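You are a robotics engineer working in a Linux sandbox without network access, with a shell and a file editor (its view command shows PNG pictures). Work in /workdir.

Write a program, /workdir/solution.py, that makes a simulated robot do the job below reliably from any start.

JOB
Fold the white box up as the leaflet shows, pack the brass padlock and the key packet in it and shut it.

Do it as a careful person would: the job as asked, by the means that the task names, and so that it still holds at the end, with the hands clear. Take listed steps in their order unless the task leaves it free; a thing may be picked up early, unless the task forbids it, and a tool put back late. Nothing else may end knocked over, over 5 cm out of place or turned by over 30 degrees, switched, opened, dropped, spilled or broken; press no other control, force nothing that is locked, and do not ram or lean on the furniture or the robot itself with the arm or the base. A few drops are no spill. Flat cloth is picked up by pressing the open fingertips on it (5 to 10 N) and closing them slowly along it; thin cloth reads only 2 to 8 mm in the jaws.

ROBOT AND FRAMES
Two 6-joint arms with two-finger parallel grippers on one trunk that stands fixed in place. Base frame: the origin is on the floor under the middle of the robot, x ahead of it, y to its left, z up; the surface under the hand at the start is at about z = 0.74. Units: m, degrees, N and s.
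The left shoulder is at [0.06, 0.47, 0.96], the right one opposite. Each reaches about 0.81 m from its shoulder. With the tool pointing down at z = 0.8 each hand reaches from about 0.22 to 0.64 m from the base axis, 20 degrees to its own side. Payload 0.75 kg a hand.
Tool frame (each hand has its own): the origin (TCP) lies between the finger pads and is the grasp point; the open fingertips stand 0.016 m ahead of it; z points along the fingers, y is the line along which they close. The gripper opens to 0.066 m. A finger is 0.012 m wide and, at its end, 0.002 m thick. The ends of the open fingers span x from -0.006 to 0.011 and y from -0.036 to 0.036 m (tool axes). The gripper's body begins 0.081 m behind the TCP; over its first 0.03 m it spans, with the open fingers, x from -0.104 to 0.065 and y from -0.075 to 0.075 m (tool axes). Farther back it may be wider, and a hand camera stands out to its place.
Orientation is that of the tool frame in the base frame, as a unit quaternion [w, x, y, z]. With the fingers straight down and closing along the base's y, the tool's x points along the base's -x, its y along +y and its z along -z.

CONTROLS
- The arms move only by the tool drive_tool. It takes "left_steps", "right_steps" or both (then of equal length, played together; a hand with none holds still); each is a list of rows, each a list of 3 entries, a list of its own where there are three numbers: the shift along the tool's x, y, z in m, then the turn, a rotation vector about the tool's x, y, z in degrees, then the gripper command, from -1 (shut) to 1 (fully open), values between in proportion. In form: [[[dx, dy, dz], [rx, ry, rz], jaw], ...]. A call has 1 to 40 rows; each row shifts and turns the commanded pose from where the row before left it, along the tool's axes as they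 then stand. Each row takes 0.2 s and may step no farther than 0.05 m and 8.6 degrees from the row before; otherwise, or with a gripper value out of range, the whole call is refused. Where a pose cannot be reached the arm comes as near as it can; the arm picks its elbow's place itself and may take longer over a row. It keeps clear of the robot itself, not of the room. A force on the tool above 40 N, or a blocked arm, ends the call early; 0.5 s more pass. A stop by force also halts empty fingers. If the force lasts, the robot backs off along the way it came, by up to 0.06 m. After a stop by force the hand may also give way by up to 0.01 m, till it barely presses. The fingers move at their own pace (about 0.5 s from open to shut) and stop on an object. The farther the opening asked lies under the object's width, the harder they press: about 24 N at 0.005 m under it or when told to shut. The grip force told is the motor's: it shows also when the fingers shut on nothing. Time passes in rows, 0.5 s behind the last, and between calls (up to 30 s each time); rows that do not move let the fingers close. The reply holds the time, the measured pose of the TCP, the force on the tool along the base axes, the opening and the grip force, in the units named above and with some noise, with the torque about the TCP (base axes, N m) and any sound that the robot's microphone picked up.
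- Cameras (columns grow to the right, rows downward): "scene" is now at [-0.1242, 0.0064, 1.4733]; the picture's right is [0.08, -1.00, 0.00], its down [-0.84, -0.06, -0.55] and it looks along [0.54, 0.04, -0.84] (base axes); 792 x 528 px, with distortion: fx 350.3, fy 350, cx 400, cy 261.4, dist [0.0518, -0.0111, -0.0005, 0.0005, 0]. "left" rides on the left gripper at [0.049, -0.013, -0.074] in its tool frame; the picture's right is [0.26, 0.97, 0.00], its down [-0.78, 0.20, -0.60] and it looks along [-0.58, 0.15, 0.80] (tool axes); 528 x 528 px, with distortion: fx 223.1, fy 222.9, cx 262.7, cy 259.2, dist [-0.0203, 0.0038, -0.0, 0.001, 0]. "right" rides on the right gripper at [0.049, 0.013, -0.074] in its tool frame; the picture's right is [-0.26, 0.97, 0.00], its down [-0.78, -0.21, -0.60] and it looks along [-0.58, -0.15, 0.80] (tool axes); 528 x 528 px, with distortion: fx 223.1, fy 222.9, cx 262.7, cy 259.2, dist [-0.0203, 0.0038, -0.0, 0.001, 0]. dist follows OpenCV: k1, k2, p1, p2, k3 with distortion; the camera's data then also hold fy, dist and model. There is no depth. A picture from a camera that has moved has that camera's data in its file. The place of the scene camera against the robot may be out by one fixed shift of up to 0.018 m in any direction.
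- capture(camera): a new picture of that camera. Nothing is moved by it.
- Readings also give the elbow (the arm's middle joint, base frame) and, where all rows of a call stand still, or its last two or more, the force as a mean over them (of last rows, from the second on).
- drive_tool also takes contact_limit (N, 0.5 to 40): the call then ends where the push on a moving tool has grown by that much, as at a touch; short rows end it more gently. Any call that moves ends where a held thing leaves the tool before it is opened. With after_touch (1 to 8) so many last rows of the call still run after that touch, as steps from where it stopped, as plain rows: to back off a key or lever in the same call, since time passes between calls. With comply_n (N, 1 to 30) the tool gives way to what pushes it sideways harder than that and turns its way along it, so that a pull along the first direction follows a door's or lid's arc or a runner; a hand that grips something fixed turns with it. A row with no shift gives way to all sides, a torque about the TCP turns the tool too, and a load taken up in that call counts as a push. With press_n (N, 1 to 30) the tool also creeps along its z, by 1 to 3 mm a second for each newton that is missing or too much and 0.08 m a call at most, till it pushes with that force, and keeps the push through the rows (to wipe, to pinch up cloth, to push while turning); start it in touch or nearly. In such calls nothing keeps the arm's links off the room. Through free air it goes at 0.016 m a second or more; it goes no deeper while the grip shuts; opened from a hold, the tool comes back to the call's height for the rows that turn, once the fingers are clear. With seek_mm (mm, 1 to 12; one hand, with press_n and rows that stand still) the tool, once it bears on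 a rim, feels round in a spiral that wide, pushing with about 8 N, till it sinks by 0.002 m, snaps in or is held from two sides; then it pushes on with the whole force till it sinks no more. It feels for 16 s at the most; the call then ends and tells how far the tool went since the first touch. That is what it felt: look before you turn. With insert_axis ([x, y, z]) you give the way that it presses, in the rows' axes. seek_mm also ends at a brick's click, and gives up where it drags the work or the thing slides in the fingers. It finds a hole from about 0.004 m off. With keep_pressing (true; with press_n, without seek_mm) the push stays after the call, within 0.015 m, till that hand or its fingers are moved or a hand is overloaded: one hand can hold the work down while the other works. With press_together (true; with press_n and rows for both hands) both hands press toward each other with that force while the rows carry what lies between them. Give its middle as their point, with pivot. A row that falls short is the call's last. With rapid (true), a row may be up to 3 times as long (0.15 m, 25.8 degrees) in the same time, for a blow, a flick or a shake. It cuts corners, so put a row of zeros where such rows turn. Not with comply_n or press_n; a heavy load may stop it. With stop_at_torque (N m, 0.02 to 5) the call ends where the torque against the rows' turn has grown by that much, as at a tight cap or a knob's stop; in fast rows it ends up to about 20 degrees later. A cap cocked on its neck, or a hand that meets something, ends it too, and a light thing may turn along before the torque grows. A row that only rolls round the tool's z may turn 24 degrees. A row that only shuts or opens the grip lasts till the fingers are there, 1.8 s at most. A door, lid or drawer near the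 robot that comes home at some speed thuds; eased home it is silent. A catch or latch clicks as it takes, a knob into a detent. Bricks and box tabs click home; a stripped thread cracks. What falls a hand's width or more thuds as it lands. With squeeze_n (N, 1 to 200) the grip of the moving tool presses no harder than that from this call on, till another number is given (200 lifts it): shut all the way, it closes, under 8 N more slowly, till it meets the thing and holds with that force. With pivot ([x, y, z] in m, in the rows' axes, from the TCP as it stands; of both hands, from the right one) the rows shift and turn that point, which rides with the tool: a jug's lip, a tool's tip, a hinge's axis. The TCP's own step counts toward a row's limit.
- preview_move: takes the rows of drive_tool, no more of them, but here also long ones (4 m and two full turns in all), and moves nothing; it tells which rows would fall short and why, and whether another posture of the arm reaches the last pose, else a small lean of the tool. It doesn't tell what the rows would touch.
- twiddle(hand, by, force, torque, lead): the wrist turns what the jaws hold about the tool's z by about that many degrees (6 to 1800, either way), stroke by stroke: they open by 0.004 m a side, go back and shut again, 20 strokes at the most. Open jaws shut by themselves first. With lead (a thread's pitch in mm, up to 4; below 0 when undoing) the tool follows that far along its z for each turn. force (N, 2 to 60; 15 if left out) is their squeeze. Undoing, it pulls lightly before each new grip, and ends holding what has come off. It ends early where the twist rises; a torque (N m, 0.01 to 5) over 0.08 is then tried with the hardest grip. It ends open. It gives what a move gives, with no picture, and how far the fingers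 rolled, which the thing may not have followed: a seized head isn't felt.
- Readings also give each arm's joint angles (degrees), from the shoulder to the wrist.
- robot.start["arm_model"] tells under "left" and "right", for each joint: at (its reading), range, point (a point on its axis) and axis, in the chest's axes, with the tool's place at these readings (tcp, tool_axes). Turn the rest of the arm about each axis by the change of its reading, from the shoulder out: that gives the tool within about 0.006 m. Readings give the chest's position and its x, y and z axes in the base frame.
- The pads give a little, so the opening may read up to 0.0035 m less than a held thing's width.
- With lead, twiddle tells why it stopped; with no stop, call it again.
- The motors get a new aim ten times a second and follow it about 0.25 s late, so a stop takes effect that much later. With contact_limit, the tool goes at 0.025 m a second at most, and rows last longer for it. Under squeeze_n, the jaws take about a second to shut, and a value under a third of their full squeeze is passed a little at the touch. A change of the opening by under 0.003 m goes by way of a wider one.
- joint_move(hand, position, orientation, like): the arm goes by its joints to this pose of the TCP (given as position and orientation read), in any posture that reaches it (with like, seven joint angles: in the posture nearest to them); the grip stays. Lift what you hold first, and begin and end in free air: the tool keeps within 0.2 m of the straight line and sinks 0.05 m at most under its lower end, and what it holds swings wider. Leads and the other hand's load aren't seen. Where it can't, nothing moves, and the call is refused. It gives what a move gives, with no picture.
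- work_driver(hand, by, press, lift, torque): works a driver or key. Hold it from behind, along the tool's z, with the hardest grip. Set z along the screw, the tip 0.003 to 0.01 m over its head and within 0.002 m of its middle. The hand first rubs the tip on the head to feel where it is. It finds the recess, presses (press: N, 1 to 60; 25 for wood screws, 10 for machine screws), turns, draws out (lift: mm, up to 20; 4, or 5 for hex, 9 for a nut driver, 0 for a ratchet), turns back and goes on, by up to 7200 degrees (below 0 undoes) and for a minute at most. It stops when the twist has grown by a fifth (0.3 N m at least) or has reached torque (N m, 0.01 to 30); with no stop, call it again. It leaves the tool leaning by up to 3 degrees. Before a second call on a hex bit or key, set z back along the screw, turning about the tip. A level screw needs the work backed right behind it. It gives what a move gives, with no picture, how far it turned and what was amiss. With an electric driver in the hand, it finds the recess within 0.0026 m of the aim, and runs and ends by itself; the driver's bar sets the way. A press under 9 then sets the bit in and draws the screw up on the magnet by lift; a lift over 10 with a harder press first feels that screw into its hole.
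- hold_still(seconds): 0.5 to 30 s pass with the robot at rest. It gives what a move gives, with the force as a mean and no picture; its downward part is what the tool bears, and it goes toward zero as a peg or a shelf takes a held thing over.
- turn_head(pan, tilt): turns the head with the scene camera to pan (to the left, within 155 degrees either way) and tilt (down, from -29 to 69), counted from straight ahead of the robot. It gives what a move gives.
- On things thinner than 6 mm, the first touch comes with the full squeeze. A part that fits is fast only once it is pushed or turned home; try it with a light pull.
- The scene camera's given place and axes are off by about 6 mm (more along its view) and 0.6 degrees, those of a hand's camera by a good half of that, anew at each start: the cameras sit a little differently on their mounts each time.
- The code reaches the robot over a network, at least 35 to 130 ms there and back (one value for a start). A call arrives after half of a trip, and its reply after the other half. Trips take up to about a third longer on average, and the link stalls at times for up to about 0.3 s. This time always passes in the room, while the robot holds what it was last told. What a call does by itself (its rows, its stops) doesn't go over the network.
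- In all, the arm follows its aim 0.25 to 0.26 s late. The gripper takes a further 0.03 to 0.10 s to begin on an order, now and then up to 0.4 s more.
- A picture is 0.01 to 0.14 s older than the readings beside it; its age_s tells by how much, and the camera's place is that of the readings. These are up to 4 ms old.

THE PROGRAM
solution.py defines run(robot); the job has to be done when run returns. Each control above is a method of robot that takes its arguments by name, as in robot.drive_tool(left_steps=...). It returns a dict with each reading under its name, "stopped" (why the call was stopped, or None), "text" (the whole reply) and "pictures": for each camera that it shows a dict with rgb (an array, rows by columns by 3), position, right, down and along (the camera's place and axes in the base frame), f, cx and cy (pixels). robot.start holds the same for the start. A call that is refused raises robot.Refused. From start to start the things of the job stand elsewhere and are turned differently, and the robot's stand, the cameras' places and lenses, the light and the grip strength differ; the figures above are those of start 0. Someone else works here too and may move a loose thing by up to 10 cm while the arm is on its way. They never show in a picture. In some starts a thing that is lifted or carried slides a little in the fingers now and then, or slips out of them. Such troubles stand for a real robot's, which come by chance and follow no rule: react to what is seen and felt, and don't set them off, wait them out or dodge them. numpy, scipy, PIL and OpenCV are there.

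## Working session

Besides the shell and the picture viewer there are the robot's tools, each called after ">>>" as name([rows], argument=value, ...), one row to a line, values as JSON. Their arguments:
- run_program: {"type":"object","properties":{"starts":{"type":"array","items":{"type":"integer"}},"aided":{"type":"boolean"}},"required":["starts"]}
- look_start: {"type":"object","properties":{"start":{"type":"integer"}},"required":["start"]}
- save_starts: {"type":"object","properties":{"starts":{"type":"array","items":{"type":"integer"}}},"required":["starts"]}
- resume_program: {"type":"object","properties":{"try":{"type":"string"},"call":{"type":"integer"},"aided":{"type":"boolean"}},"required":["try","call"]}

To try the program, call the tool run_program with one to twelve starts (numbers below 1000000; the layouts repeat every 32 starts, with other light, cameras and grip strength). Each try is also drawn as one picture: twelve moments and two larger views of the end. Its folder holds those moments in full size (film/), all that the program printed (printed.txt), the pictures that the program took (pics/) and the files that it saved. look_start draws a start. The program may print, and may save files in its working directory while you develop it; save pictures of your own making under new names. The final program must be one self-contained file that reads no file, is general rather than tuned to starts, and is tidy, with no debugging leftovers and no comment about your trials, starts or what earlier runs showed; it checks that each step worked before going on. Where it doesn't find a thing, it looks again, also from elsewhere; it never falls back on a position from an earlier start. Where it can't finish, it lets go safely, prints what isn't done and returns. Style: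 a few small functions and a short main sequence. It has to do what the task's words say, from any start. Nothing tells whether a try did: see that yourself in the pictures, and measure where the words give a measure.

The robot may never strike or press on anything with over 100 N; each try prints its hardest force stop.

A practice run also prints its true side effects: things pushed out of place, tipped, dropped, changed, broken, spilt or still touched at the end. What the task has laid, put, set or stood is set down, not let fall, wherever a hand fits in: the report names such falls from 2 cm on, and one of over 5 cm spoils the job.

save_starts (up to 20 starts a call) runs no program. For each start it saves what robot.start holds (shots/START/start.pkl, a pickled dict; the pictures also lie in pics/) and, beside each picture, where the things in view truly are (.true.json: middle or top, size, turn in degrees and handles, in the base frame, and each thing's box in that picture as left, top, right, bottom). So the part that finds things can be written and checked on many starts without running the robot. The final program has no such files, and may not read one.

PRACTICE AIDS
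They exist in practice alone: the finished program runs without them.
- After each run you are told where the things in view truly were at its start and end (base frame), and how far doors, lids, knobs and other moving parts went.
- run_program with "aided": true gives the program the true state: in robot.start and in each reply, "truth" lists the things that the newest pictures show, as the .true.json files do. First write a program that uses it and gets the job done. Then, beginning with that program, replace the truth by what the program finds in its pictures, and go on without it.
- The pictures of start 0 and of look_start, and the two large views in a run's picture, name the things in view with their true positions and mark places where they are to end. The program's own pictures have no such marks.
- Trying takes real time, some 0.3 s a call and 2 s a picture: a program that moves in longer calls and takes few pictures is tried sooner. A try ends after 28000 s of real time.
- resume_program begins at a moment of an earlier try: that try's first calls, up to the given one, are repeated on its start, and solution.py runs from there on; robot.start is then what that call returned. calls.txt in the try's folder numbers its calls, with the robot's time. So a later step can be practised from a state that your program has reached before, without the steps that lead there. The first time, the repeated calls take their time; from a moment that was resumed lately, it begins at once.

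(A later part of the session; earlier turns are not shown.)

```bash
cd /workdir && cat dev/ops.py
```

```text
# ---------------------------------------------------------------- moving about

def easiest(arm, options, way=lambda option: option, rims=None, others=None, upright=0.3):
    """The option whose way (a list of poses) strains the arm least and, where that is little, leans and turns least."""
    def cost(option):
        poses = way(option)
        return (max(strain(arm, poses[::max(1, len(poses) // 4)] + poses[-1:], rims, others), 0.5)
                + upright * np.arccos(min(1, -poses[0].R[2, 2])) + np.linalg.norm(turn_between(arm.pose.R, poses[0].R)) / 3000)
    best = min(options, key=cost)
    PLAN.append('%s%.2f' % (arm.name[0], strain(arm, way(best), rims, others)) + ('' if strain.parts.max() < 0.9 else str(strain.parts.round(1))))  #dbg
    return best


def travel(*moves, clear=0.1):
    """Take each (arm, pose) there through free air. A hand that has to turn does so on its own side."""
    plans = {}
    for arm, goal in moves:
        arm.load = np.zeros(3)
        here, there = (pose.shifted(Z * max(0, TABLE + clear - pose.tip[2]), push=(0, 0, 0)) for pose in (arm.pose, goal))
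        turns = np.linalg.norm(turn_between(here.R, there.R)) > 30
        away, back = (pose.shifted(turns * (arm.outward * np.clip(0.14 - pose.tip @ arm.outward, 0, 0.1)
                                            + X * (np.clip(pose.tip[0], 0.33, 0.41) - pose.tip[0]))) for pose in (here, there))
        plans[arm] = arm.line([here, away], step=0.035) + arm.swing(back) + arm.line([there], step=0.035)
    drive(plans)
    for arm, _ in moves:
        if arm.adrift or np.linalg.norm(arm.measured().tip - arm.pose.tip) > 0.006:
            log('  rehome', arm.adrift, state(arm))  #dbg
            arm.home(arm.pose)
    if any(np.linalg.norm(arm.pose.tip - goal.tip) > 0.001 for arm, goal in moves):
        drive({arm: arm.line([goal], step=0.025) for arm, goal in moves})


def regain(arms):
    """After a stop: let go, take both hands out of the work and fix where they are told to be."""
    for _ in range(3):
        with contextlib.suppress(Trouble):
            drive({arm: arm.back_off() for arm in arms}, squeeze_n=200)
            break
    for arm in arms:
        with contextlib.suppress(Trouble):
            arm.read(arm.robot.hold_still(seconds=0.5))
            arm.home(arm.measured().but(push=(0, 0, 0), bite=0))


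def leaning(lean, toward, jaws):
    """Tool axes with the fingers down, the hand leaning toward a bearing, and the jaws closing along another."""
    return rot(rot(Z, toward) @ Y, lean) @ frame(-Z, rot(Z, jaws) @ X)


def from_shoulder(arm, place, leans):
    """Tool axes for a hand that leans toward its shoulder, or a little aside of it."""
    to = SHOULDER[arm.name] - place
    return [leaning(lean, toward, toward + jaws) for lean in leans
            for toward in atand(to[1], to[0]) + np.array([-40, -20, 0, 20, 40]) for jaws in (0, 90, 180, 270)]


def drag(arm, box, goal):
    """Press the fingertips on the middle of the blank and draw it toward the goal. It follows most of the way."""
    by = goal.centre - box.centre
    by *= min(1.2, 0.12 / np.linalg.norm(by))
    place = box(0, 50, 3) - by * 0.15
    here, there = easiest(arm, ([Pose(place + by * t, R, 0.03) for t in (0, 1)] for R in from_shoulder(arm, place, (15, 30, 45))), rims=box.rims())
    travel((arm, here.shifted(Z * 0.012)))
    arm.go(here, here.but(push=-7 * Z), there.but(push=2.5 * unit(by) - 7 * Z), there, there.shifted(Z * 0.02), step=0.01)


def wall_grip(box, side, along, flip, lean):
    """A pose with the open jaws round a standing side."""
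    out = box.x * side
    return Pose(box(87 * side, along, 28), rot(out, lean) @ frame(-Z, out * flip), 0.046)


def gripped(pose):
    return pose.but(gap=CARD, bite=0.01)


def slide(arms, box, goal):
    """Take a standing side and slide the box to the goal."""
    ways = [[wall_grip(b, side, along, flip, lean) for b in (box, goal)] for side in box.standing()
            for along in (-30, 0, 30) for flip in (1, -1) for lean in range(-40, 41, 10)]
    rims = np.vstack([box.rims(), goal.rims()])
    arm, (here, there) = min(((arm, easiest(arm, ways, rims=rims)) for arm in arms), key=lambda pair: strain(*pair, rims))
    travel((arm, here), (arm.other, aside(arm.other)))
    arm.go(*[gripped(here)] * 3, gripped(there), step=0.012, turn=3, squeeze_n=200)
    arm.go(there, there, there.shifted(Z * 0.06))


def aside(arm):
    """The hand as it stands, but out of the other's way."""
    return arm.pose.shifted(arm.outward * max(0, 0.27 - arm.pose.tip @ arm.outward))


# ---------------------------------------------------------------- folding

def hold_down(arm, places, rims, way):
    """Pin the card with the shut fingertips on one of these places, while the other hand comes to the start of its way."""
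    pose = easiest(arm, (Pose(place, R) for place in places for R in from_shoulder(arm, place, (25, 35, 45))),
                   lambda pose: [pose], rims, way[::3] + way[-1:], 0.1)
    travel((arm, pose.shifted(Z * 0.012)), (arm.other, way[0]))
    arm.go(pose, pose.but(push=-18 * Z), step=0.006)


def braced(arm, poses, step=0.01, most=22):
    """One hand goes through these poses while the other, which pins the card, leans against its push."""
    plans = {arm: [], arm.other: []}
    down = min(most, 28 - np.linalg.norm(arm.other.force) - arm.other.pose.push[2])
    for pose in poses:
        plans[arm] += arm.line([pose], step)
        pin = arm.other.pose.but(push=[*pose.push[:2] * -0.5, -down])
        plans[arm.other] += arm.other.line([pin] * (len(plans[arm]) - len(plans[arm.other])))
    drive(plans)


class Across:
    """Poses with the jaws across a crease. Places are in mm and pushes in N, as (outward, upward) from the crease."""

    def __init__(self, place, out, flip, lean):
        self.place, self.out, self.flip, self.plane = place, out, flip, np.column_stack([out, Z])
        self.axis, self.R = np.cross(out, Z), rot(out, lean) @ frame(-Z, -out * flip)

    def __call__(self, tip, roll=-6, push=(0, 0), gap=66):
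        """The pose of the outer fingertip."""
        return Pose(self.place + self.plane @ tip * MM, rot(self.axis, roll) @ self.R, gap * MM, -self.flip, 0, self.plane @ push)

    def inner(self, tip, roll=-42, push=(0, 0), gap=0):
        """The pose of the inner fingertip."""
        return self(tip, roll, push, gap).but(finger=self.flip)

    def moved(self, by):
        other = copy.copy(self)
        other.place = self.place + by
        return other

    def tip(self, arm):
        return (arm.measured().tip - self.place) @ self.plane / MM

    def nudge(self, length, force):
        """Down on the table beside a flap, and against its edge."""
        return [self((length + 10, 14)), self((length + 10, -1.5)), self((length + 9, -1.5), push=(0, -4)),
                self((length, -1.5), push=(-4, -4)), self((length, -1.5), push=(-force, -4))]

    def sweep(self, lengths, width, angles, force=7):
        """The finger's pad lifts a flap by its edge, slips under it and takes it over with its tip.

        Of a double crease the outer one gives way while the pad overhangs, and the inner one after that."""
        poses = []
        for a in angles:
            roll = np.interp(a, (32, 46, 76, 86), (-6, 12, 12, -10)) if len(lengths) > 1 else -6
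            slipped, link = np.interp(a, (35, 80), (0, 11)), np.interp(a, (0, 32, 82, 180), (0, 16, 16, 114))
            edge = sum(lengths[:-1]) * heading(link) + lengths[-1] * heading(a) + 1.5 * heading(a - 90)
            bending = width * np.interp(a / len(lengths), (0, 13, 150), (0, 0.95, 1.2)) / (sum(lengths) - slipped)
            push = bending * heading(a + 90) - np.interp(a, (45, 80), (force, 1)) * heading(a)
            poses.append(self(edge - slipped * heading(max(a, 90 + roll)), roll, push))
        return poses


def acrosses(places, out, leans=range(-40, 41, 10)):
    return [Across(place, out, flip, lean) for place in places for flip in (1, -1) for lean in leans]


def beside(at, pin):
    """The same way across a crease, nearly in line with the pin."""
    return at.moved(at.axis * 0.85 * ((pin - at.place) @ at.axis))


def start_flap(arm, at, lengths, width, first):
    """A slow stroke, aimed at the pin, leaves a flat flap's edge a little off the table, so that the next gets a sure hold."""
    length = sum(lengths)
    for force in (13, 15, 16):
        aimed = beside(at, arm.other.pose.tip)
        braced(arm, aimed.nudge(length, force))
        off = at.out * np.clip(aimed.tip(arm)[0] + 1 - length, -8, 5) * MM
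        at, aimed = at.moved(off), aimed.moved(off)
        braced(arm, aimed.sweep(lengths, width, np.arange(2, first + 0.1, len(lengths)), force))
        BRIEF.append('off %.0f 1st(%.0f %s)' % (off @ at.out / MM, np.linalg.norm(aimed.tip(arm)) - length, moved()))  #dbg
        braced(arm, aimed.sweep(lengths, width, [first], 2) + aimed.nudge(length, 0)[:1] + at.nudge(length, width / 18)
               + at.sweep(lengths, width, np.linspace(6, first + 6, 6), width / 18))
        BRIEF.append('2nd(%.0f %s)' % (np.linalg.norm(at.tip(arm)) - length, moved()))  #dbg
        if np.linalg.norm(at.tip(arm)) > length - 9:
            return at
        braced(arm, at.sweep(lengths, width, [first], 0))
    raise Trouble('a flap would not lift')


def crease(arm, box, bend, places, out, lengths, width, top, pins, extra=0, seconds=4):
    """While the other hand pins the blank, fold a flap far over from its present bend, so that it springs back to upright."""
    def way(at):
        down = at.nudge(sum(lengths), 0)[:2]
        return beside(at, pins[0]).nudge(sum(lengths), 0)[:2] + down + at.sweep(lengths, width, np.linspace(20, top, 5))
    first = 12 + 13 * len(lengths)
    at = easiest(arm, acrosses(places, out), way, box.rims(), [Pose(pins[0], leaning(40, 90 * arm.other.outward[1], 0))])
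    hold_down(arm.other, pins, box.rims(), way(at) + [way(at)[-1].shifted(-out * 0.03)])
    if bend < 25:
        at = start_flap(arm, at, lengths, width, first)
    poses = at.sweep(lengths, width, np.arange(top, first + 9 if bend < 25 else 10, -8)[::-1])
    braced(arm, poses)
    BRIEF.append('%s %s' % (moved(), at.tip(arm).round()))  #dbg
    for push in np.arange(5, extra + 1, 3):
        if np.linalg.norm(arm.force) < 32 and atand(*at.tip(arm)[::-1]) < top + 2:
            arm.go(poses[-1].but(push=poses[-1].push - Z * push))
    for _ in range(2 * (top > 150)):
        arm.stiffen()
        arm.go(poses[-1])
    arm.robot.hold_still(seconds=seconds)
    arm.load = np.zeros(3)
    BRIEF.append('held %s %s F%s' % (moved(), at.tip(arm).round(), arm.force.round()))  #dbg
    back = [pose.but(push=(0, 0, 0)) for pose in at.sweep(lengths, width, top * np.array([0.92, 0.8, 0.7, 0.58]))]
    braced(arm, back + [back[-1].shifted(out * 0.015 + Z * 0.02)], 0.02)


def raise_side(arm, box, side):
    crease(arm, box, box.bends['side', side], [box(86.5 * side, y, 1.5) for y in (35, 50)], box.x * side, [53], 137, 148,
           [box(-20 * side, -y, 3) for y in (15, 25)], 23, 10)


def crease_wing(arm, box, side):
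    crease(arm, box, box.bends['wing', side], [box(82 * side, 224, 1.5)], box.x * side, [44.6], 119, 160,
           [box(-25 * side, y, 3) for y in (178, 184)])


def crease_flap(arm, box):
    """The flap is left short of square, so that it presses on the front wall and keeps the lid shut."""
    crease(arm, box, box.bends['flap'], [box(0, 257.5, 1.5)], box.y, [44.1], 155, 112, [box(0, y, 3) for y in (150, 160)], 0, 1)


def fold_ear(arm, box, side, end):
    """While the other hand holds the side, one finger takes its ear round, and the jaws pinch it."""
    def way(flip, lean):
        R = rot(box.x, -lean * end) @ frame(-Z, -box.x * side * flip)
        return [Pose(box((86.5 - u) * side, (68.3 + v) * end, 36), R, g * MM, flip) for u, v, g in (
            (-36 - 20 * splayed, 30, 0), (-8, 36, 0), (14, 36, 24), (32, 22, 52), (38, 0, 52), (36, -18, 52), (25 + gap / 2, -32, 52), (gap - 1.5, -32, gap))]
    gap, splayed = 17.5 if box.bends['ear', side, end] < 70 else 15, box.bends['ear', side, end] < -28
    grips = [wall_grip(box, side, -12 * end, flip, lean * end * side) for flip in (1, -1) for lean in (25, 30, 35, 40)]
    poses = easiest(arm, (way(flip, lean) for flip in (1, -1) for lean in (20, 25, 30, 35)), others=grips[2:3])
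    grip = easiest(arm.other, grips, lambda grip: [grip], others=poses)
    travel((arm.other, grip), (arm, poses[0]))
    arm.other.go(*[gripped(grip)] * 3, squeeze_n=200)
    arm.go(*poses[1:-1], step=0.012)
    arm.go(poses[-1])
    arm.robot.hold_still(seconds=3)
    show('pinched', arm)  #dbg
    arm.go(*poses[-2:-6:-1], step=0.015)
    arm.other.go(grip, grip)


def sliding(arm, poses):
    """A braced move in which card slides between the jaws, so that it goes on where it is taken for a lost hold."""
    for way in (poses, poses[-1:], poses[-1:]):
        with contextlib.suppress(Slipped):
            return braced(arm, way, 0.01, 16)


def roll_front(arm, box):
    """One finger stands the front wall up and rolls the inner wall over the ears. The other backs it until the tabs click."""
    def way(at):
        poses = [at.inner((128, 14)), at.inner((122, 3)), at.inner((104, 3), push=(-3, 0))]
        poses += [at.inner(far * heading(a), -42, 1.8 * heading(a + 90) - pull * heading(a), gap) for a, far, pull, gap in (
            (15, 102, 3, 0), (30, 98, 2, 0), (50, 94, 1, 0), (70, 91, 0, 0), (88, 89, 0, 20), (106, 88, 0, 44))]
        poses += [at.inner((0, 53) + far * heading(a), roll, 4 * heading(a + 90), gap) for a, far, roll, gap in ((135, 40, -38, 56), (152, 43, -30, 52))]
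        return poses + [at((1.5, z), roll, push, gap) for z, roll, push, gap in (
            (44, -22, (-5, -2), 47), (42, -11, (-4, -3), 43), (39, -3, (-3, -4), 43), (32, 0, (-3, -5), 43), (9, 1, (-3, -5), 43))]
    crease(arm, box, 0, [box(0, -124.7, 1.5)], -box.y, [6.8, 51.1], 170, 64, [box(0, y, 3) for y in (35, 50)], 0, 0.5)
    poses = easiest(arm, map(way, acrosses([box(0, -71.6, 1.5)], -box.y, (-10, 0, 10))), others=[arm.other.pose])
    travel((arm, poses[0]))
    show('creased', arm)  #dbg
    braced(arm, poses[1:13], 0.01, 16)
    show('over', arm)  #dbg
    sliding(arm, poses[13:])
    show('down', arm)  #dbg
    last = poses[-1].about(0)
    tight = last.but(tip=box(0, -68.2, 11), gap=0.01, bite=0.01, push=2 * Z)
    sliding(arm, [last.but(push=Z * 0)] + [last.toward(tight, t).but(bite=0.008) for t in (0.25, 0.5, 0.75)] + [tight])
    show('tight', arm)  #dbg
    low = tight.shifted(-Z * 0.006, push=-4 * Z)
    for squeeze, way in ((200, [tight] * 6), (5, [tight.but(push=(0, 0, 0))] * 2), (5, [tight.shifted(-Z * 0.003, push=-3 * Z), low]), (3, [low] * 3)):
        arm.go(*way, step=0.001, squeeze_n=squeeze)
        show('sq%d' % squeeze, arm, ['F', 'T', 'I'])  #dbg
    free = tight.but(gap=0.024, bite=0, push=(0, 0, 0))
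    arm.go(free, free, free.shifted(Z * 0.06), squeeze_n=200)
    top = free.but(tip=box(0, -66.5, 58), gap=0)
    arm.go(top.shifted(Z * 0.012), top.shifted(Z * 0.012))
    for push in (0, 8, 16, 22):
        arm.go(*[top.but(push=-push * Z)] * 2)
    arm.go(top, top.shifted(Z * 0.02))
    show('pressed', arm, ['F', 'T', 'I'])  #dbg


def lifting(at, start):
    """The shut fingers come in under the lid's end, which stands at this angle, and take it up with the back wall."""
    poses = [at.inner(186 * heading(start) + (u, -14)) for u in (50, 0)]
    poses += [at.inner(186 * heading(a) - (4, 14), push=heading(a + 90)) for a in np.linspace(start + 3, 62, 6)]
    return poses + [at.inner(far * heading(a), push=1.4 * heading(a + 90)) for a, far in ((76, 158), (92, 148))]


def raise_lid(arm, box):
    """A first stroke on the flap leaves the lid's end off the table, and a second stands the back wall up."""
    def first(at):
        poses = [at.inner((232, 14)), at.inner((222, 4))]
        poses += [at.inner(190.5 * heading(a), push=heading(a + 90) - pull * heading(a)) for a, pull in ((1.2, 4), (6, 4), (15, 3), (24, 2), (33, 2), (42, 2))]
        return poses + [at.inner(far * heading(a)) for a, far in ((30, 193), (18, 200), (8, 225))]

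    def way(at):
        return first(at) * (box.lid_slope() < 8) + lifting(at, max(5.5, box.lid_slope() - 6))
    at = easiest(arm, acrosses([box(0, 71.6, 1.5)], box.y, (-20, -10, 0, 10, 20)), way)
    hold_down(arm.other, [box(0, y, 3) for y in (0, 10)], np.vstack([box.rims(), box.bent({'back': 85, 'lid': 15}).rims()]), way(at))
    braced(arm, way(at)[1:], 0.015, 16)
    show('up', arm)  #dbg
    arm.robot.hold_still(seconds=2)
    braced(arm, [pose.but(push=(0, 0, 0)) for pose in lifting(at, 30)[-2::-1]], 0.025, 16)


def shut_lid(arm, box):
    """One hand brings the lid over and backs the box, while the other pushes the flap in behind the front wall."""
    def way(at):
        poses = lifting(at, box.lid_slope() - 8)
        poses += [at.inner((0, 53) + far * heading(a), -42, 2.5 * heading(a + 90), gap) for a, far, gap in ((110, 75, 20), (127, 60, 50), (140, 54, 62))]
        return poses + [at((1.5, 42), roll, push, gap) for roll, push, gap in (
            (-42, (-3, -2), 58), (-35, (-2, -3), 60), (-28, (-4, -5), 60), (-21, (-4, -7), 60), (-13, (-2, -8), 60))]

    def pusher(at):
        return [at.inner((-5, 66), -52), at.inner((-5, 54), -52, (0, -16))] + [
            at.inner((u, 57.5), -22, (-push, 0)) for u, push in ((45, 0), (12, 3), (2, 4), (-9, 4))]
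    poses = easiest(arm, map(way, acrosses([box(0, 71.6, 1.5)], box.y, (-20, -10, 0, 10))))
    at = easiest(arm.other, acrosses([box(0, -71.6, 1.5)], -box.y, (-20, -10, 0, 10, 20)), pusher, others=poses[-4:])
    stop, push = pusher(at)[:2], pusher(at)[2:]
    travel((arm, poses[0]), (arm.other, stop[0]))
    arm.other.go(stop[1].but(push=(0, 0, 0)), stop[1], step=0.006)
    for i, j in ((1, 8), (8, 10), (10, 11), (11, 12), (12, 13), (13, 14)):
        arm.go(*poses[i:j], step=0.02 if i == 1 else 0.012, turn=3)
        show('s%d' % j, arm)  #dbg
    poses = poses[6:]
    arm.other.go(stop[1].but(push=(0, 0, 0)), stop[0].shifted(-box.y * 0.05), push[0])
    arm.go(poses[8], turn=3)
    show('s9', arm)  #dbg
    arm.other.go(push[1], step=0.008)
    show('p1', arm.other)  #dbg
    drive({arm: arm.line([poses[8].but(push=poses[9].push)] * 2), arm.other: arm.other.line(push[2:3], 0.006)})
    show('p2', arm.other)  #dbg
    arm.other.go(push[3], step=0.006)
    show('p3', arm.other)  #dbg
    arm.go(poses[9], turn=2)
    show('d1', arm)  #dbg
    arm.go(poses[10], turn=2)
    show('d2', arm)  #dbg
    arm.other.go(push[1].shifted(Z * 0.005, push=(0, 0, 0)), push[0].shifted(Z * 0.02))
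    show('away', arm.other)  #dbg
    arm.go(poses[11], turn=2)
    show('d3', arm)  #dbg
    top = at.inner((-22, 56), -22, (0, -10))
    arm.other.go(top.shifted(Z * 0.03, push=(0, 0, 0)), top, top)
    show('press', arm.other)  #dbg
    arm.robot.hold_still(seconds=5)
    arm.go(arm.pose.shifted(Z * 0.01 + box.y * 0.008, push=(0, 0, 0)), arm.pose.shifted(Z * 0.07 + box.y * 0.02, push=(0, 0, 0)))
    arm.other.go(top.shifted(Z * 0.005, push=(0, 0, 0)), top.shifted(Z * 0.06, push=(0, 0, 0)), step=0.008)


# ---------------------------------------------------------------- carrying

def grasp(place, yaw, lean, tilt):
    """A pose with the open jaws round a thing, closing along a bearing."""
    jaw = rot(Z, yaw) @ X
    return Pose(place + Z * (0.004 + 0.03 * abs(sind(tilt))), rot(np.cross(Z, jaw), tilt) @ rot(jaw, lean) @ frame(-Z, jaw), OPEN)


def plan_carry(arm, place, yaw, goal, goal_yaws, rims):
    """Where to take hold of a thing and where to let go. It is taken squarely where that is in reach."""
    for skews, tilts in (((0,), (0,)), ((-15, 0, 15), (-10, 0, 10)), ((-30, 30), (-14, 0, 14))):
        way = easiest(arm, ([grasp(place, yaw + flip + skew, lean, tilt), grasp(goal, goal_yaw, lean, tilt)] for skew in skews for tilt in tilts
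                            for flip in (0, 180) for lean in range(-45, 46, 9) for goal_yaw in goal_yaws), rims=rims)
        if strain(arm, way, rims) < 0.9:
            break
    return way


def carry(arm, here, there, high):
    """Take hold of a thing, carry it so high over the table, and set it down."""
    def holding(pose):
        return pose.but(gap=0.04, bite=0.04)
    arm.go(here, *[holding(here)] * 3, squeeze_n=200)
    log('  grip', state(arm))  #dbg
    if not 0.027 < arm.opening < 0.05:
        raise Trouble('the jaws did not get the thing')
    arm.go(*(holding(pose.shifted(Z * high)) for pose in (here, there)), holding(there))
    free = there.but(gap=arm.opening + 0.014)
    arm.go(free, free, free.shifted(Z * 0.07))
```

```bash
cd /workdir && cat dev/bench.py dev/dbg.py dev/mock.py dev/state.py
```

```text
# ---------------------------------------------------------------- finding out where the hands truly are

ERRORS = np.array([1.5, 0.5, 0.5, 3, 3, 2, 0.4, 0.4, 0.4, 0.5, 0.5, 0.5, 20, 20, 1.5])     # how large an arm's errors may be


def survey(arm, box, room, count=10):
    """Poses, as unlike as may be, from which the hand's camera looks at the flat blank."""
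    poses = []
    for y, far, lean, toward, jaws in itertools.product((-160, -50, 60, 170), (0.24, 0.32, 0.4), (15, 30, 45), range(0, 360, 45), range(0, 360, 30)):
        R = leaning(lean, toward, jaws)
        pose = Pose(box(0, y) - R @ (arm.mount[1][:, 2] * far + arm.mount[0] - Z * 0.016), R, OPEN)
        if 0.08 < pose.tip[2] - TABLE < 0.2 and 0.3 < pose.tip[0] < room.far - 0.12 and strain(arm, [pose]) < 0.8 and arm.joints(pose)[4] > 28:
            poses.append(pose)
    if len(poses) < count:
        raise Trouble(f'the {arm.name} hand cannot come near the blank')
    joints = np.array([arm.joints(pose) for pose in poses]) * (2, 2, 2, 1, 1, 0.5)
    chosen = [int(np.argmax([pose.tip[2] - pose.R[2, 2] for pose in poses]))]
    while len(chosen) < count:
        chosen.append(int(cdist(joints, joints[chosen]).min(1).argmax()))
    order = chosen[:1]
    while len(order) < count:
        order.append(min(set(chosen) - set(order), key=lambda i: np.linalg.norm(joints[i] - joints[order[-1]])))
    return [poses[i] for i in order]


def find_mount(arm, views):
    """Where the camera sits on the hand, from the fingers that all its pictures show."""
    mean = views[0].moved(*arm.mount)
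    mean.shade, mean.hidden = np.mean([view.shade for view in views], 0), 0 * mean.hidden
    fingers = Fingers(OPEN)
    shift = fit(lambda x: (fingers, [mean.nudged(np.r_[x, 0, 0, 0])]), (5, 5, 5), (22, 16, 12, 8, 5, 3, 3))
    return arm.mount[0] + shift * MM, arm.mount[1]


def locate(view, box, starts):
    """The view moved to where it truly was taken from, or None."""
    for start in starts:
        x = fit(lambda x: (box, [view.nudged(x + start)]), (15, 15, 10, 4, 4, 4), (30, 20, 14, 9, 6, 4, 2, 2))
        support = view.nudged(x + start).support(box)[1]
        if len(support) > 60 and support.mean() > 0.75:
            return view.nudged(x + start)


def calibrate(arm, box, shots):
    """Fit the arm's errors to pictures of the flat blank, each with the joints' readings. Tells how many fitted."""
    def misses(errors):
        cameras = [(arm.camera(q, errors), view) for q, view in located]
        return np.concatenate([np.r_[(p - view.place) / MM, 3 * turn_between(A, view.axes)] for (p, A), view in cameras] + [errors / ERRORS])
    arm.mount = find_mount(arm, [view for _, view in shots])
    starts = [np.r_[0, 0, 0, a, b, 0] for a, b in itertools.product((0, -6, 6), repeat=2)]
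    for _ in range(2):
        located = []
        for q, view in shots:
            view = locate(view.moved(*arm.camera(q)), box, starts)
            if view:
                located.append((q, view))
                arm.errors = least_squares(misses, arm.errors, loss='soft_l1').x
    NOTE.append((len(located), np.linalg.norm(misses(arm.errors)[:-15].reshape(-1, 6), axis=1).round(1)))  #dbg
    return np.sum(np.linalg.norm(misses(arm.errors)[:-15].reshape(-1, 6), axis=1) < 4)


def parked(arm):
    return Pose([0.3, 0.48 * arm.outward[1], 0.98], frame(-Z, rot(Z, -15 * arm.outward[1]) @ Y), OPEN)


class Bench:
    """The robot, and what it has seen of the table and the box."""

    def __init__(self, robot):
        self.robot, self.arms = robot, (Arm(robot, 'left'), Arm(robot, 'right'))
        self.arms[0].other, self.arms[1].other = self.arms[::-1]

    def picture(self, camera):
        return View(self.robot.capture(camera=camera)['pictures'][camera])

    def overview(self):
        return self.picture('scene').moved(*self.head)

    def close_view(self, arm):
        return self.picture(arm.name).moved(*arm.camera(arm.read_q))

    def take_in(self, view):
        """Note the room round the flat blank, and which hand is at the blank's front and which at its lid."""
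        self.room = Room(view, self.box)
        self.front_arm, self.lid_arm = self.arms if self.box.y[1] < 0 else self.arms[::-1]
        for arm in self.arms:
            arm.leaflet = self.room.leaflet

    def find_flat(self):
        for pan, tilt in ((0, 55), (-20, 50), (20, 50), (0, 42)):
            self.robot.turn_head(pan=pan, tilt=tilt)
            view = self.picture('scene')
            support, self.box = find_blank(view)
            if support > 0.75:
                return view
        raise Trouble('the flat blank is not to be seen')

    def take_survey(self, arm):
        shots = []
        for pose in survey(arm, self.box, self.room):
            if self.attempt(travel, (arm, pose), clear=0.13):
                shots.append((arm.read_q, self.picture(arm.name)))
        travel((arm, parked(arm)), clear=0.13)
        return shots

    def get_ready(self):
        """Find the blank, and learn from it how far the arms' readings and the cameras are out."""
        for arm in self.arms:
            arm.home(parked(arm))
        for _ in range(3):
            self.take_in(self.find_flat())
            shots = [self.take_survey(arm) for arm in self.arms]
            view = self.picture('scene')
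            if find_blank(view)[1].distance(self.box) < 0.003 and all(calibrate(arm, self.box, own) >= 6 for arm, own in zip(self.arms, shots)):
                break
        else:
            raise Trouble('the hands could not be located by their cameras')
        shift = np.mean([arm.errors[12:14] for arm in self.arms], 0)
        for arm in self.arms:
            arm.errors[12:14] -= shift
            arm.pose = arm.measured().but(gap=OPEN)
        self.box, view = self.box.moved([*-shift, 0]), view.nudged(np.r_[-shift, 0, 0, 0, 0])
        view = view.nudged(fit(lambda x: (self.box, [view.nudged(x)]), (15, 15, 15, 0.7, 0.7, 0.7), (6, 4, 3, 2, 2)))
        self.head = view.place, view.axes
        self.take_in(view)

    def attempt(self, move, *args, **options):
        """Whether a move went through. Where it did not, the hands are taken clear."""
        try:
            move(*args, **options)
            return True
        except Trouble as why:
            log('  TROUBLE', move.__name__, str(why)[:90], where(), moved())  #dbg
            regain(self.arms)
            return False

    def viewing(self, arm, box):
        """A pose from which the hand's camera looks at the box, or at its lid while that is being worked on."""
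        at = box(0, 120 * (box.bends['front'] > 80 and box.lid_slope() < 15))
        off = 0.3 if arm is self.lid_arm and 15 <= box.lid_slope() < 135 else 0.1
        place = np.clip(at[0] + 0.02, 0.33, min(0.44, self.room.far - 0.12)) * X + max(at @ arm.outward + off, -0.02) * arm.outward
        return Pose(place + Z * (TABLE + 0.16), leaning(30, 90 * arm.outward[1], 90 - 90 * arm.outward[1]), OPEN)

    def look(self, guess=None, loose=()):
        """See where the box is and how it is bent. The loose bends may be quite other than guessed."""
        guess = guess or self.box
        for farther in (0, 0.05, 0.15):
            self.attempt(travel, *((arm, self.viewing(arm, guess).shifted(arm.outward * farther)) for arm in self.arms))
            self.views = [self.overview()] + [self.close_view(arm) for arm in self.arms]
            support, box = follow(guess, self.views, loose)
            if support < 0.72 or box.distance(guess) > 0.02:
                _, place, yaw = self.views[0].search(card(box.bends), guess.centre, 0.16, guess.yaw + np.arange(-45, 46, 3))
                support, box = max((support, box), follow(Box(place, yaw, guess.bends), self.views, loose), key=lambda found: found[0])
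            looked(self, support, box)  #dbg
            if support > 0.6:
                self.box = box
                return
            loose = list(PANELS)[1:]
        raise Trouble('the box cannot be made out')

    def look_over(self):
        """See from afar where the flat blank is."""
        self.box = find_blank(self.overview())[1]

    def bring(self, low, high, across):
        """Get the box square to the robot, between these distances ahead and so far toward the front wall's hand."""
        for _ in range(7):
            box = self.box
            yaw = 180 * round(box.yaw / 180) if box.standing() else box.yaw
            goal = Box((np.clip(box.centre[0], low + 0.008, high - 0.008), across * self.front_arm.outward[1]), yaw, box.bends)
            if low <= box.centre[0] <= high and abs(box.yaw - yaw) < 4 and abs(box.centre[1] - goal.centre[1]) < (0.015 if box.standing() else 0.03):
                return
            if box.standing():
                self.look(goal if self.attempt(slide, self.arms, box, goal) else box)
            else:
                self.attempt(drag, self.lid_arm, box, goal)
                self.look(box.moved([*(goal.centre - box.centre)[:2] / MM * 0.7, 0]))
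        raise Trouble('the box would not slide to its place')

    def find(self, thing, around=None):
        """The place and the turn of a thing on the table or in the box."""
        room = self.room
        for spot in (None, *itertools.product((0.33, 0.45), (0.3, 0.1, -0.1, -0.3))):
            if spot:
                arm = self.arms[spot[1] < 0]
                self.attempt(travel, (arm, parked(arm).but(tip=[*spot, 0.96])), (arm.other, parked(arm.other)), clear=0.2)
            view = self.close_view(arm) if spot else self.overview()
            score, place, yaw = view.search(thing, (room.near + 0.22, (room.left + room.right) / 2),
                                            np.array([0.26, (room.left - room.right) / 2 + 0.03]), range(0, 360, 10))
            found(thing, score, place, yaw)  #dbg
            if score > 0.4:
                return place, yaw
        raise Trouble(f'the {thing.__name__} is not to be seen')


import pickle, time
np.set_printoptions(suppress=True, linewidth=200, precision=1)
SHORT = {'white box ' + k: v for k, v in {'right side': 'R', 'left side': 'L', 'right front ear': 'rf', 'left front ear': 'lf', 'right back ear': 'rb', 'left back ear': 'lb', 'front wall': 'F', 'wall top': 'T', 'inner wall': 'I', 'back wall': 'B', 'lid': 'lid', 'right lid wing': 'rw', 'left lid wing': 'lw', 'lid flap': 'flap'}.items()}
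KEYS = dict(R=('side', 1), L=('side', -1), rf=('ear', 1, -1), lf=('ear', -1, -1), rb=('ear', 1, 1), lb=('ear', -1, 1), F='front', T='top', I='inner', B='back', lid='lid', flap='flap', rw=('wing', 1), lw=('wing', -1))
TR, NOTE, PLAN, DATA, BRIEF, SEEN, PICS, VERBOSE = {}, [], [], [], [], {}, [], [True]
class Spy:
    def __init__(s, robot): s.robot = robot; s.start = robot.start; s.Refused = robot.Refused; s.note(robot.start); s.n = 0
    def note(s, r):
        for t in r.get('truth', []): TR[SHORT.get(t['name'], t['name'])] = t
        TR['t'] = r.get('t', TR.get('t'))
    def __getattr__(s, k):
        def call(**kw):
            r = getattr(s.robot, k)(**kw); s.note(r); s.last = r; s.n += 1; TR['n'] = s.n
            ex = [l for l in r['text'].split('\n') if l and not l.startswith(('t:', 'left_', 'right_', 'chest', 'head pan', 'left joints', 'right joints', 'stops so far'))]
            if ex and k not in ('capture', 'turn_head'): log('  !', r['t'], ' | '.join(ex)[:110])
            return r
        return call
def angles(keys=None): return ' '.join('%s=%.0f' % (k, TR[k]['now']) for k in (keys or SHORT.values()) if k in TR and (keys or abs(TR[k]['now']) > 1))
def where():
    if 'white box' not in TR: return 't%.0f' % TR['t']
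    b = TR['white box']; return 't%.0f box %.0f %.0f %.0f %s' % (TR['t'], b['centre'][0] * 1000, b['centre'][1] * 1000, b['yaw'] % 360, 'tilt%s' % b['tilt'] if b['tilt'] else '')
def state(a):
    m = a.measured(); return '%s e%s r%s F%s g%.1f/%.0f' % (a.name[0], ((m.tip - a.pose.tip) * 1000).round().astype(int), (a.pose.R @ turn_between(a.pose.R, m.R)).round().astype(int), a.force.round().astype(int), a.opening * 1000, a.grip)
def show(t, arm, key=None):
    if not VERBOSE[0]: return
    w = where(); log(' ', t, w if w.split()[2:] != SEEN.get('w') else '', angles(key) if key else moved(), state(arm)); SEEN['w'] = w.split()[2:]
def true_box():
    return Box(TR['white box']['centre'], TR['white box']['yaw'], {v: TR[k]['now'] for k, v in KEYS.items() if k in TR})
def moved():
    key = [k for k in SHORT.values() if k in TR and abs(TR[k]['now'] - SEEN.get(k, 0)) > 1.5]; SEEN.update({k: TR[k]['now'] for k in key})
    return angles(key) if key else '-'
def keep(bench, tag, pics=()):
    st = dict(arms=[(a.errors, a.mount) for a in bench.arms], room=vars(bench.room), box=(bench.box.centre, bench.box.yaw, bench.box.bends), rest={k: v for k, v in vars(bench).items() if k in ('head', 'places', 'done', 'packed', 'tries')}, off=SEEN.get('off'))
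    DATA.append(dict(tag=tag, n=TR['n'], state=pickle.loads(pickle.dumps(st)), truth=dict(TR), q=[a.read_q for a in bench.arms]))
def restore(robot):
    import base64, zlib
    S = pickle.loads(zlib.decompress(base64.b64decode(STATES)))
    pic = robot.capture(camera='scene')['pictures']['scene']
    st = S[min(S, key=lambda k: abs(k - robot.start['t']))]
    robot.start.setdefault('pictures', {})
    for n in ('left', 'right'): robot.start['pictures'].setdefault(n, pic)
    bench = Bench(robot); vars(bench).update(st['rest']); bench.box = Box(*st['box']); bench.room = Room.__new__(Room); vars(bench.room).update(st['room']); bench.front_arm, bench.lid_arm = bench.arms if bench.box.y[1] < 0 else bench.arms[::-1]; SEEN['off'] = st['off']
    for a, (e, m) in zip(bench.arms, st['arms']):
        a.errors, a.mount, a.leaflet = e, m, bench.room.leaflet; a.take_measured(); a.home(a.pose.shifted(Z * 0.005))
    return bench
def ready(robot):
    bench = Bench(robot); bench.get_ready()
    if 'white box' in TR: tb = true_box(); SEEN['off'] = bench.box.centre - tb.centre
    log('ready', [(n, r.max()) for n, r in NOTE], where(), SEEN.get('off', Z * 0)[:2] * 1000, 'room %.0f %.0f %.0f' % (bench.room.near * 1000, bench.room.far * 1000, bench.room.left * 1000)); keep(bench, 'ready')
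    return bench
LINES = []
def log(*a):
    if BRIEF: LINES.append('  ' + ' '.join(BRIEF)); BRIEF.clear()
    LINES.append(' '.join(map(str, a)))
def looked(bench, support, box):
    o = 'look#%d %.2f %s' % (TR['n'], support, where())
    if 'white box' in TR:
        tb = true_box(); d = (box.centre - tb.centre - SEEN['off'])[:2] * 1000
        o += ' d%s %.1f ' % (d.round().astype(int), (box.yaw - tb.yaw + 180) % 360 - 180)
        o += ' '.join('%s=%.0f(%+.0f)' % (k, tb.bends[v], box.bends[v] - tb.bends[v]) for k, v in KEYS.items() if k in TR and (abs(box.bends[v] - tb.bends[v]) > 5 or abs(tb.bends[v] - SEEN.get('L' + k, 0)) > 2))
        SEEN.update({'L' + k: tb.bends[v] for k, v in KEYS.items()}); moved()
    else:
        o += ' %s %.0f ' % ((box.centre[:2] * 1000).round(), box.yaw % 360) + ' '.join('%s=%.0f' % (k, box.bends[v]) for k, v in KEYS.items() if abs(box.bends[v] - bench.box.bends[v]) > 3)
    log(o, ' '.join(p for p in PLAN if float(p[1:5]) > 0.85)); PLAN.clear()
    old, bench.box = bench.box, box; keep(bench, 'look'); bench.box = old
def found(thing, score, place, yaw):
    n, off, dy = {'padlock': ('brass padlock', 0, -16), 'packet': ('key packet', 90, 0)}[thing.__name__]; o = '  found %s %.2f %s %.0f' % (thing.__name__, score, (place[:2] * 1000).round().astype(int), yaw % 360)
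    if n in TR: t = TR[n]; c = t['centre'] + rot(Z, t['yaw']) @ Y * dy * MM + SEEN['off']; o += ' d%s %.0f' % (((place - c)[:2] * 1000).round().astype(int), (yaw - t['yaw'] - off + 90) % 180 - 90)
    log(o)
def run(robot):
    import traceback
    try: main(Spy(robot)); log('END', where(), angles())
    except Trouble as e: log('FAILED', e, where(), angles(), ' '.join(PLAN))
    except Exception: log(traceback.format_exc()); log('CRASH', where())
    finally:
        pickle.dump(DATA, open('data.pkl', 'wb')); open('log.txt', 'w').write('\n'.join(LINES) + '\n'); print(LINES[-1][:200])
import sys, pickle, json, os, copy, time
import numpy as np
from scipy.spatial.transform import Rotation as Rot
from scipy.spatial.distance import cdist
from multiprocessing import Pool
q2R=lambda q:Rot.from_quat(np.roll(q,-1)).as_matrix()
ROOMS=pickle.load(open('/workdir/tmp/rooms.pkl','rb'))
def one(S):
    G={}; exec(open('/workdir/solution.py').read(),G); Box,Pose,Z=G['Box'],G['Pose'],G['Z']
    class W: pass
    W.box=Box(*ROOMS[S]['box']); T=ROOMS[S]['T']; W.op='start'; W.worst={}; W.t=0
    W.things={'padlock':[np.r_[(T['brass padlock']['centre']+G['rot'](Z,T['brass padlock']['yaw'])@[0,-.016,0])[:2],.74],T['brass padlock']['yaw']],'packet':[np.r_[T['key packet']['centre'][:2],.74],T['key packet']['yaw']+90]}
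    room=G['Room'].__new__(G['Room']); vars(room).update(ROOMS[S]['room']); room.right=room.left-0.95
    room.leaflet=np.array([[room.far+.35*h,y,.74+h] for h in np.arange(0,.27,.02) for y in np.arange(room.left-.56,room.left-.2,.015)])
    def note(k,v,lim):
        if v<lim and v<W.worst.get((W.op,k),9e9): W.worst[W.op,k]=v
    class Robot:
        class Refused(Exception): pass
        def __init__(s):
            s.start=pickle.load(open(f'/workdir/shots/{S}/start.pkl','rb'))
            s.st={k:v for k,v in s.start.items() if k!='pictures'}; s.st['text']=''; s.st['stopped']=None
            s.P={n:(np.array(s.st[n+'_position']),q2R(s.st[n+'_orientation'])) for n in('left','right')}
        def drive_tool(s,**kw):
            N=max(len(kw.get(n+'_steps',[])) for n in s.P); W.t+=N*.2+.6; rims=W.box.rims()
            for i in range(N):
                B={}
                for n in s.P:
                    p,R=s.P[n]
                    if n+'_steps' in kw:
                        d,w,j=kw[n+'_steps'][i]
                        assert np.linalg.norm(d)<=0.05*(3 if kw.get('rapid') else 1) and np.linalg.norm(w)<=8.6*(3 if kw.get('rapid') else 1) and abs(j)<=1,(d,w,j,W.op)
                        p=p+R@d; R=R@Rot.from_rotvec(w,degrees=True).as_matrix(); s.P[n]=p,R; s.st[n+'_opening']=(j+1)*0.033
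                    b=B[n]=np.c_[p+G['BALLS'][:,:3]@R.T,G['BALLS'][:,3]]
                    if n+'_steps' in kw:
                        q=G['ik'](n,p,R); k=n[0]
                        if q is None: note(k+' REACH',-1,0); continue
                        s.st[n+'_joint angles']=np.insert(q*G['JOINT_SIGN'][n],2,0).tolist()
                        m=np.minimum(q-G['LOWEST'],G['HIGHEST']-q); note(k+' joint%d'%(m.argmin()+1),m.min(),0); note(k+' reach',580-1000*np.linalg.norm(p-R[:,2]*.2-G['SHOULDER'][n]),5)
                        note(k+' plate',1000*(np.maximum(b[:,0]-.175,b[:,2]-.845)-b[:,3]).min(),6); note(k+' leaflet',1000*(cdist(b[:,:3],room.leaflet)-b[:,3:]).min(),6)
                        note(k+' table',1000*(b[:-1,2]-b[:-1,3]-.74).min(),0)
                        if W.op not in ('raise_lid','shut_lid'): note(k+' rims',1000*(cdist(b[:-1,:3],rims)-b[:-1,3:]).min(),3)
                note('hands',1000*(cdist(B['left'][:,:3],B['right'][:,:3])-B['left'][:,3:]-B['right'][:,3]).min(),8)
            for n,(p,R) in s.P.items(): s.st[n+'_position']=p.tolist(); s.st[n+'_orientation']=np.roll(Rot.from_matrix(R).as_quat(),1).tolist()
            return dict(s.st)
        def joint_move(s,hand,position,orientation,like=None):
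            s.P[hand]=np.array(position),q2R(orientation)
            return s.drive_tool(**{hand+'_steps':[[[0,0,0],[0,0,0],min(1,s.st[hand+'_opening']/0.033-1)]]})
        def hold_still(s,seconds): W.t+=seconds; return dict(s.st)
        def turn_head(s,**kw): return dict(s.st)
    A=G['Arm']; _read=A.read
    def read(a,r):
        _read(a,r)
        if hasattr(a,'pose'): a.opening=a.pose.gap; a.grip=0
    A.read=read; A.measured=lambda a:a.pose if hasattr(a,'q') and not a.adrift else a.pose.but(tip=a.read_pose[0]+a.read_pose[1]@G['fingertip'](a.read_pose[1],a.opening,a.pose.finger),R=a.read_pose[1])
    class V:
        def search(s,thing,*a): return (1,*W.things[thing.__name__])
    Bn=G['Bench']; Bn.overview=Bn.close_view=Bn.picture=lambda *a:V(); Bn.look_over=lambda b:None
    G['follow']=lambda *a:(1,W.box); G['looked']=G['found']=lambda *a:None; G['show']=lambda *a:None; G['moved']=lambda:''; G['where']=lambda:''; G['state']=lambda a:''
    V.search=lambda s,thing,*a:(1,*W.things[thing.__name__]) if thing.__name__ in W.things else (1,W.box.centre,W.box.yaw)
    def wrap(name,after=None,label=None):
        f=G[name]
        def g(*a,**k):
            W.op=name+(label(*a) if label else ''); o=f(*a,**k)
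            if after: after(*a)
            W.op='after '+W.op; return o
        g.__name__=name; G[name]=g
    def setb(b): W.box=W.box.bent(b)
    def slid(arms,box,goal): W.box=Box(goal.centre,goal.yaw,W.box.bends)
    def dragged(arm,box,goal): by=goal.centre-box.centre; by*=min(1.2,.12/np.linalg.norm(by))*.75; W.box=box.moved([*by[:2]*1000,0])
    def fetched(b,arm,thing,place,yaw,goal,yaws,high): W.things[thing.__name__]=[np.r_[goal[:2],.74],yaws[0]]
    def rolled(a,b): setb(dict(front=90,top=88,inner=92)); a.clicks=2
    wrap('slide',slid); wrap('drag',dragged); wrap('fetch',fetched,lambda *a:a[2].__name__[2:4]+('P' if a[-1]>.05 else '')); wrap('roll_front',rolled)
    wrap('raise_side',lambda a,b,s:setb({('side',s):90,('ear',s,1):-18,('ear',s,-1):-18}),lambda a,b,s:'NF'[int(b.x[0]*s>0)]); wrap('fold_ear',lambda a,b,s,e:setb({('ear',s,e):90}),lambda a,b,s,e:'NF'[int(b.x[0]*s>0)]+'fb'[e>0])
    wrap('crease_wing',lambda a,b,s:setb({('wing',s):92}),lambda a,b,s:'NF'[int(b.x[0]*s>0)]); wrap('crease_flap',lambda *k:setb(dict(flap=60))); wrap('raise_lid',lambda *k:setb(dict(back=37,lid=3))); wrap('shut_lid',lambda *k:setb(dict(back=88,lid=92)))
    G['TR']['t']=0
    b=Bn(Robot()); b.box,b.room=W.box,room; b.front_arm,b.lid_arm=b.arms if b.box.y[1]<0 else b.arms[::-1]; out='ok'
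    try:
        for a in b.arms: a.leaflet=room.leaflet; a.home(G['parked'](a))
        W.op='survey'
        for a in b.arms: b.take_survey(a)
        G['job'](b)
    except G['Trouble'] as e: out='FAILED %s %s'%(W.op,e)
    tr=[l for l in G['LINES'] if 'TROUBLE' in l]
    return '%2d %s t%.0f %s %s'%(S,out,W.t,'; '.join('%s %s %.0f'%(*k,v) for k,v in W.worst.items()),tr[:2] if tr else '')
if __name__=='__main__':
    with Pool(2) as p:
        for o in p.imap(one,list(map(int,sys.argv[1:])) or range(32)): print(o,flush=True)
import sys,pickle,numpy as np,base64,zlib
# state.py RUN:CALL ... -> dev/calib.py holds the bench's knowledge at the last look up to that call, keyed by robot time
S={}
for a in sys.argv[1:]:
    run,call=a.split(':'); D=[d for d in pickle.load(open(f'/workdir/runs/{run}/data.pkl','rb')) if 'state' in d and d['n']<=int(call)]
    t=float(open(f'/workdir/runs/{run}/calls.txt').read().split('\n')[[l.split(' ')[0] for l in open(f'/workdir/runs/{run}/calls.txt')].index(call)].split()[1])
    d=D[-1]; S[t]=d['state']; print(run,d['n'],d['tag'],t)
open('/workdir/dev/calib.py','w').write('STATES=%r\n'%base64.b64encode(zlib.compress(pickle.dumps(S))))
```

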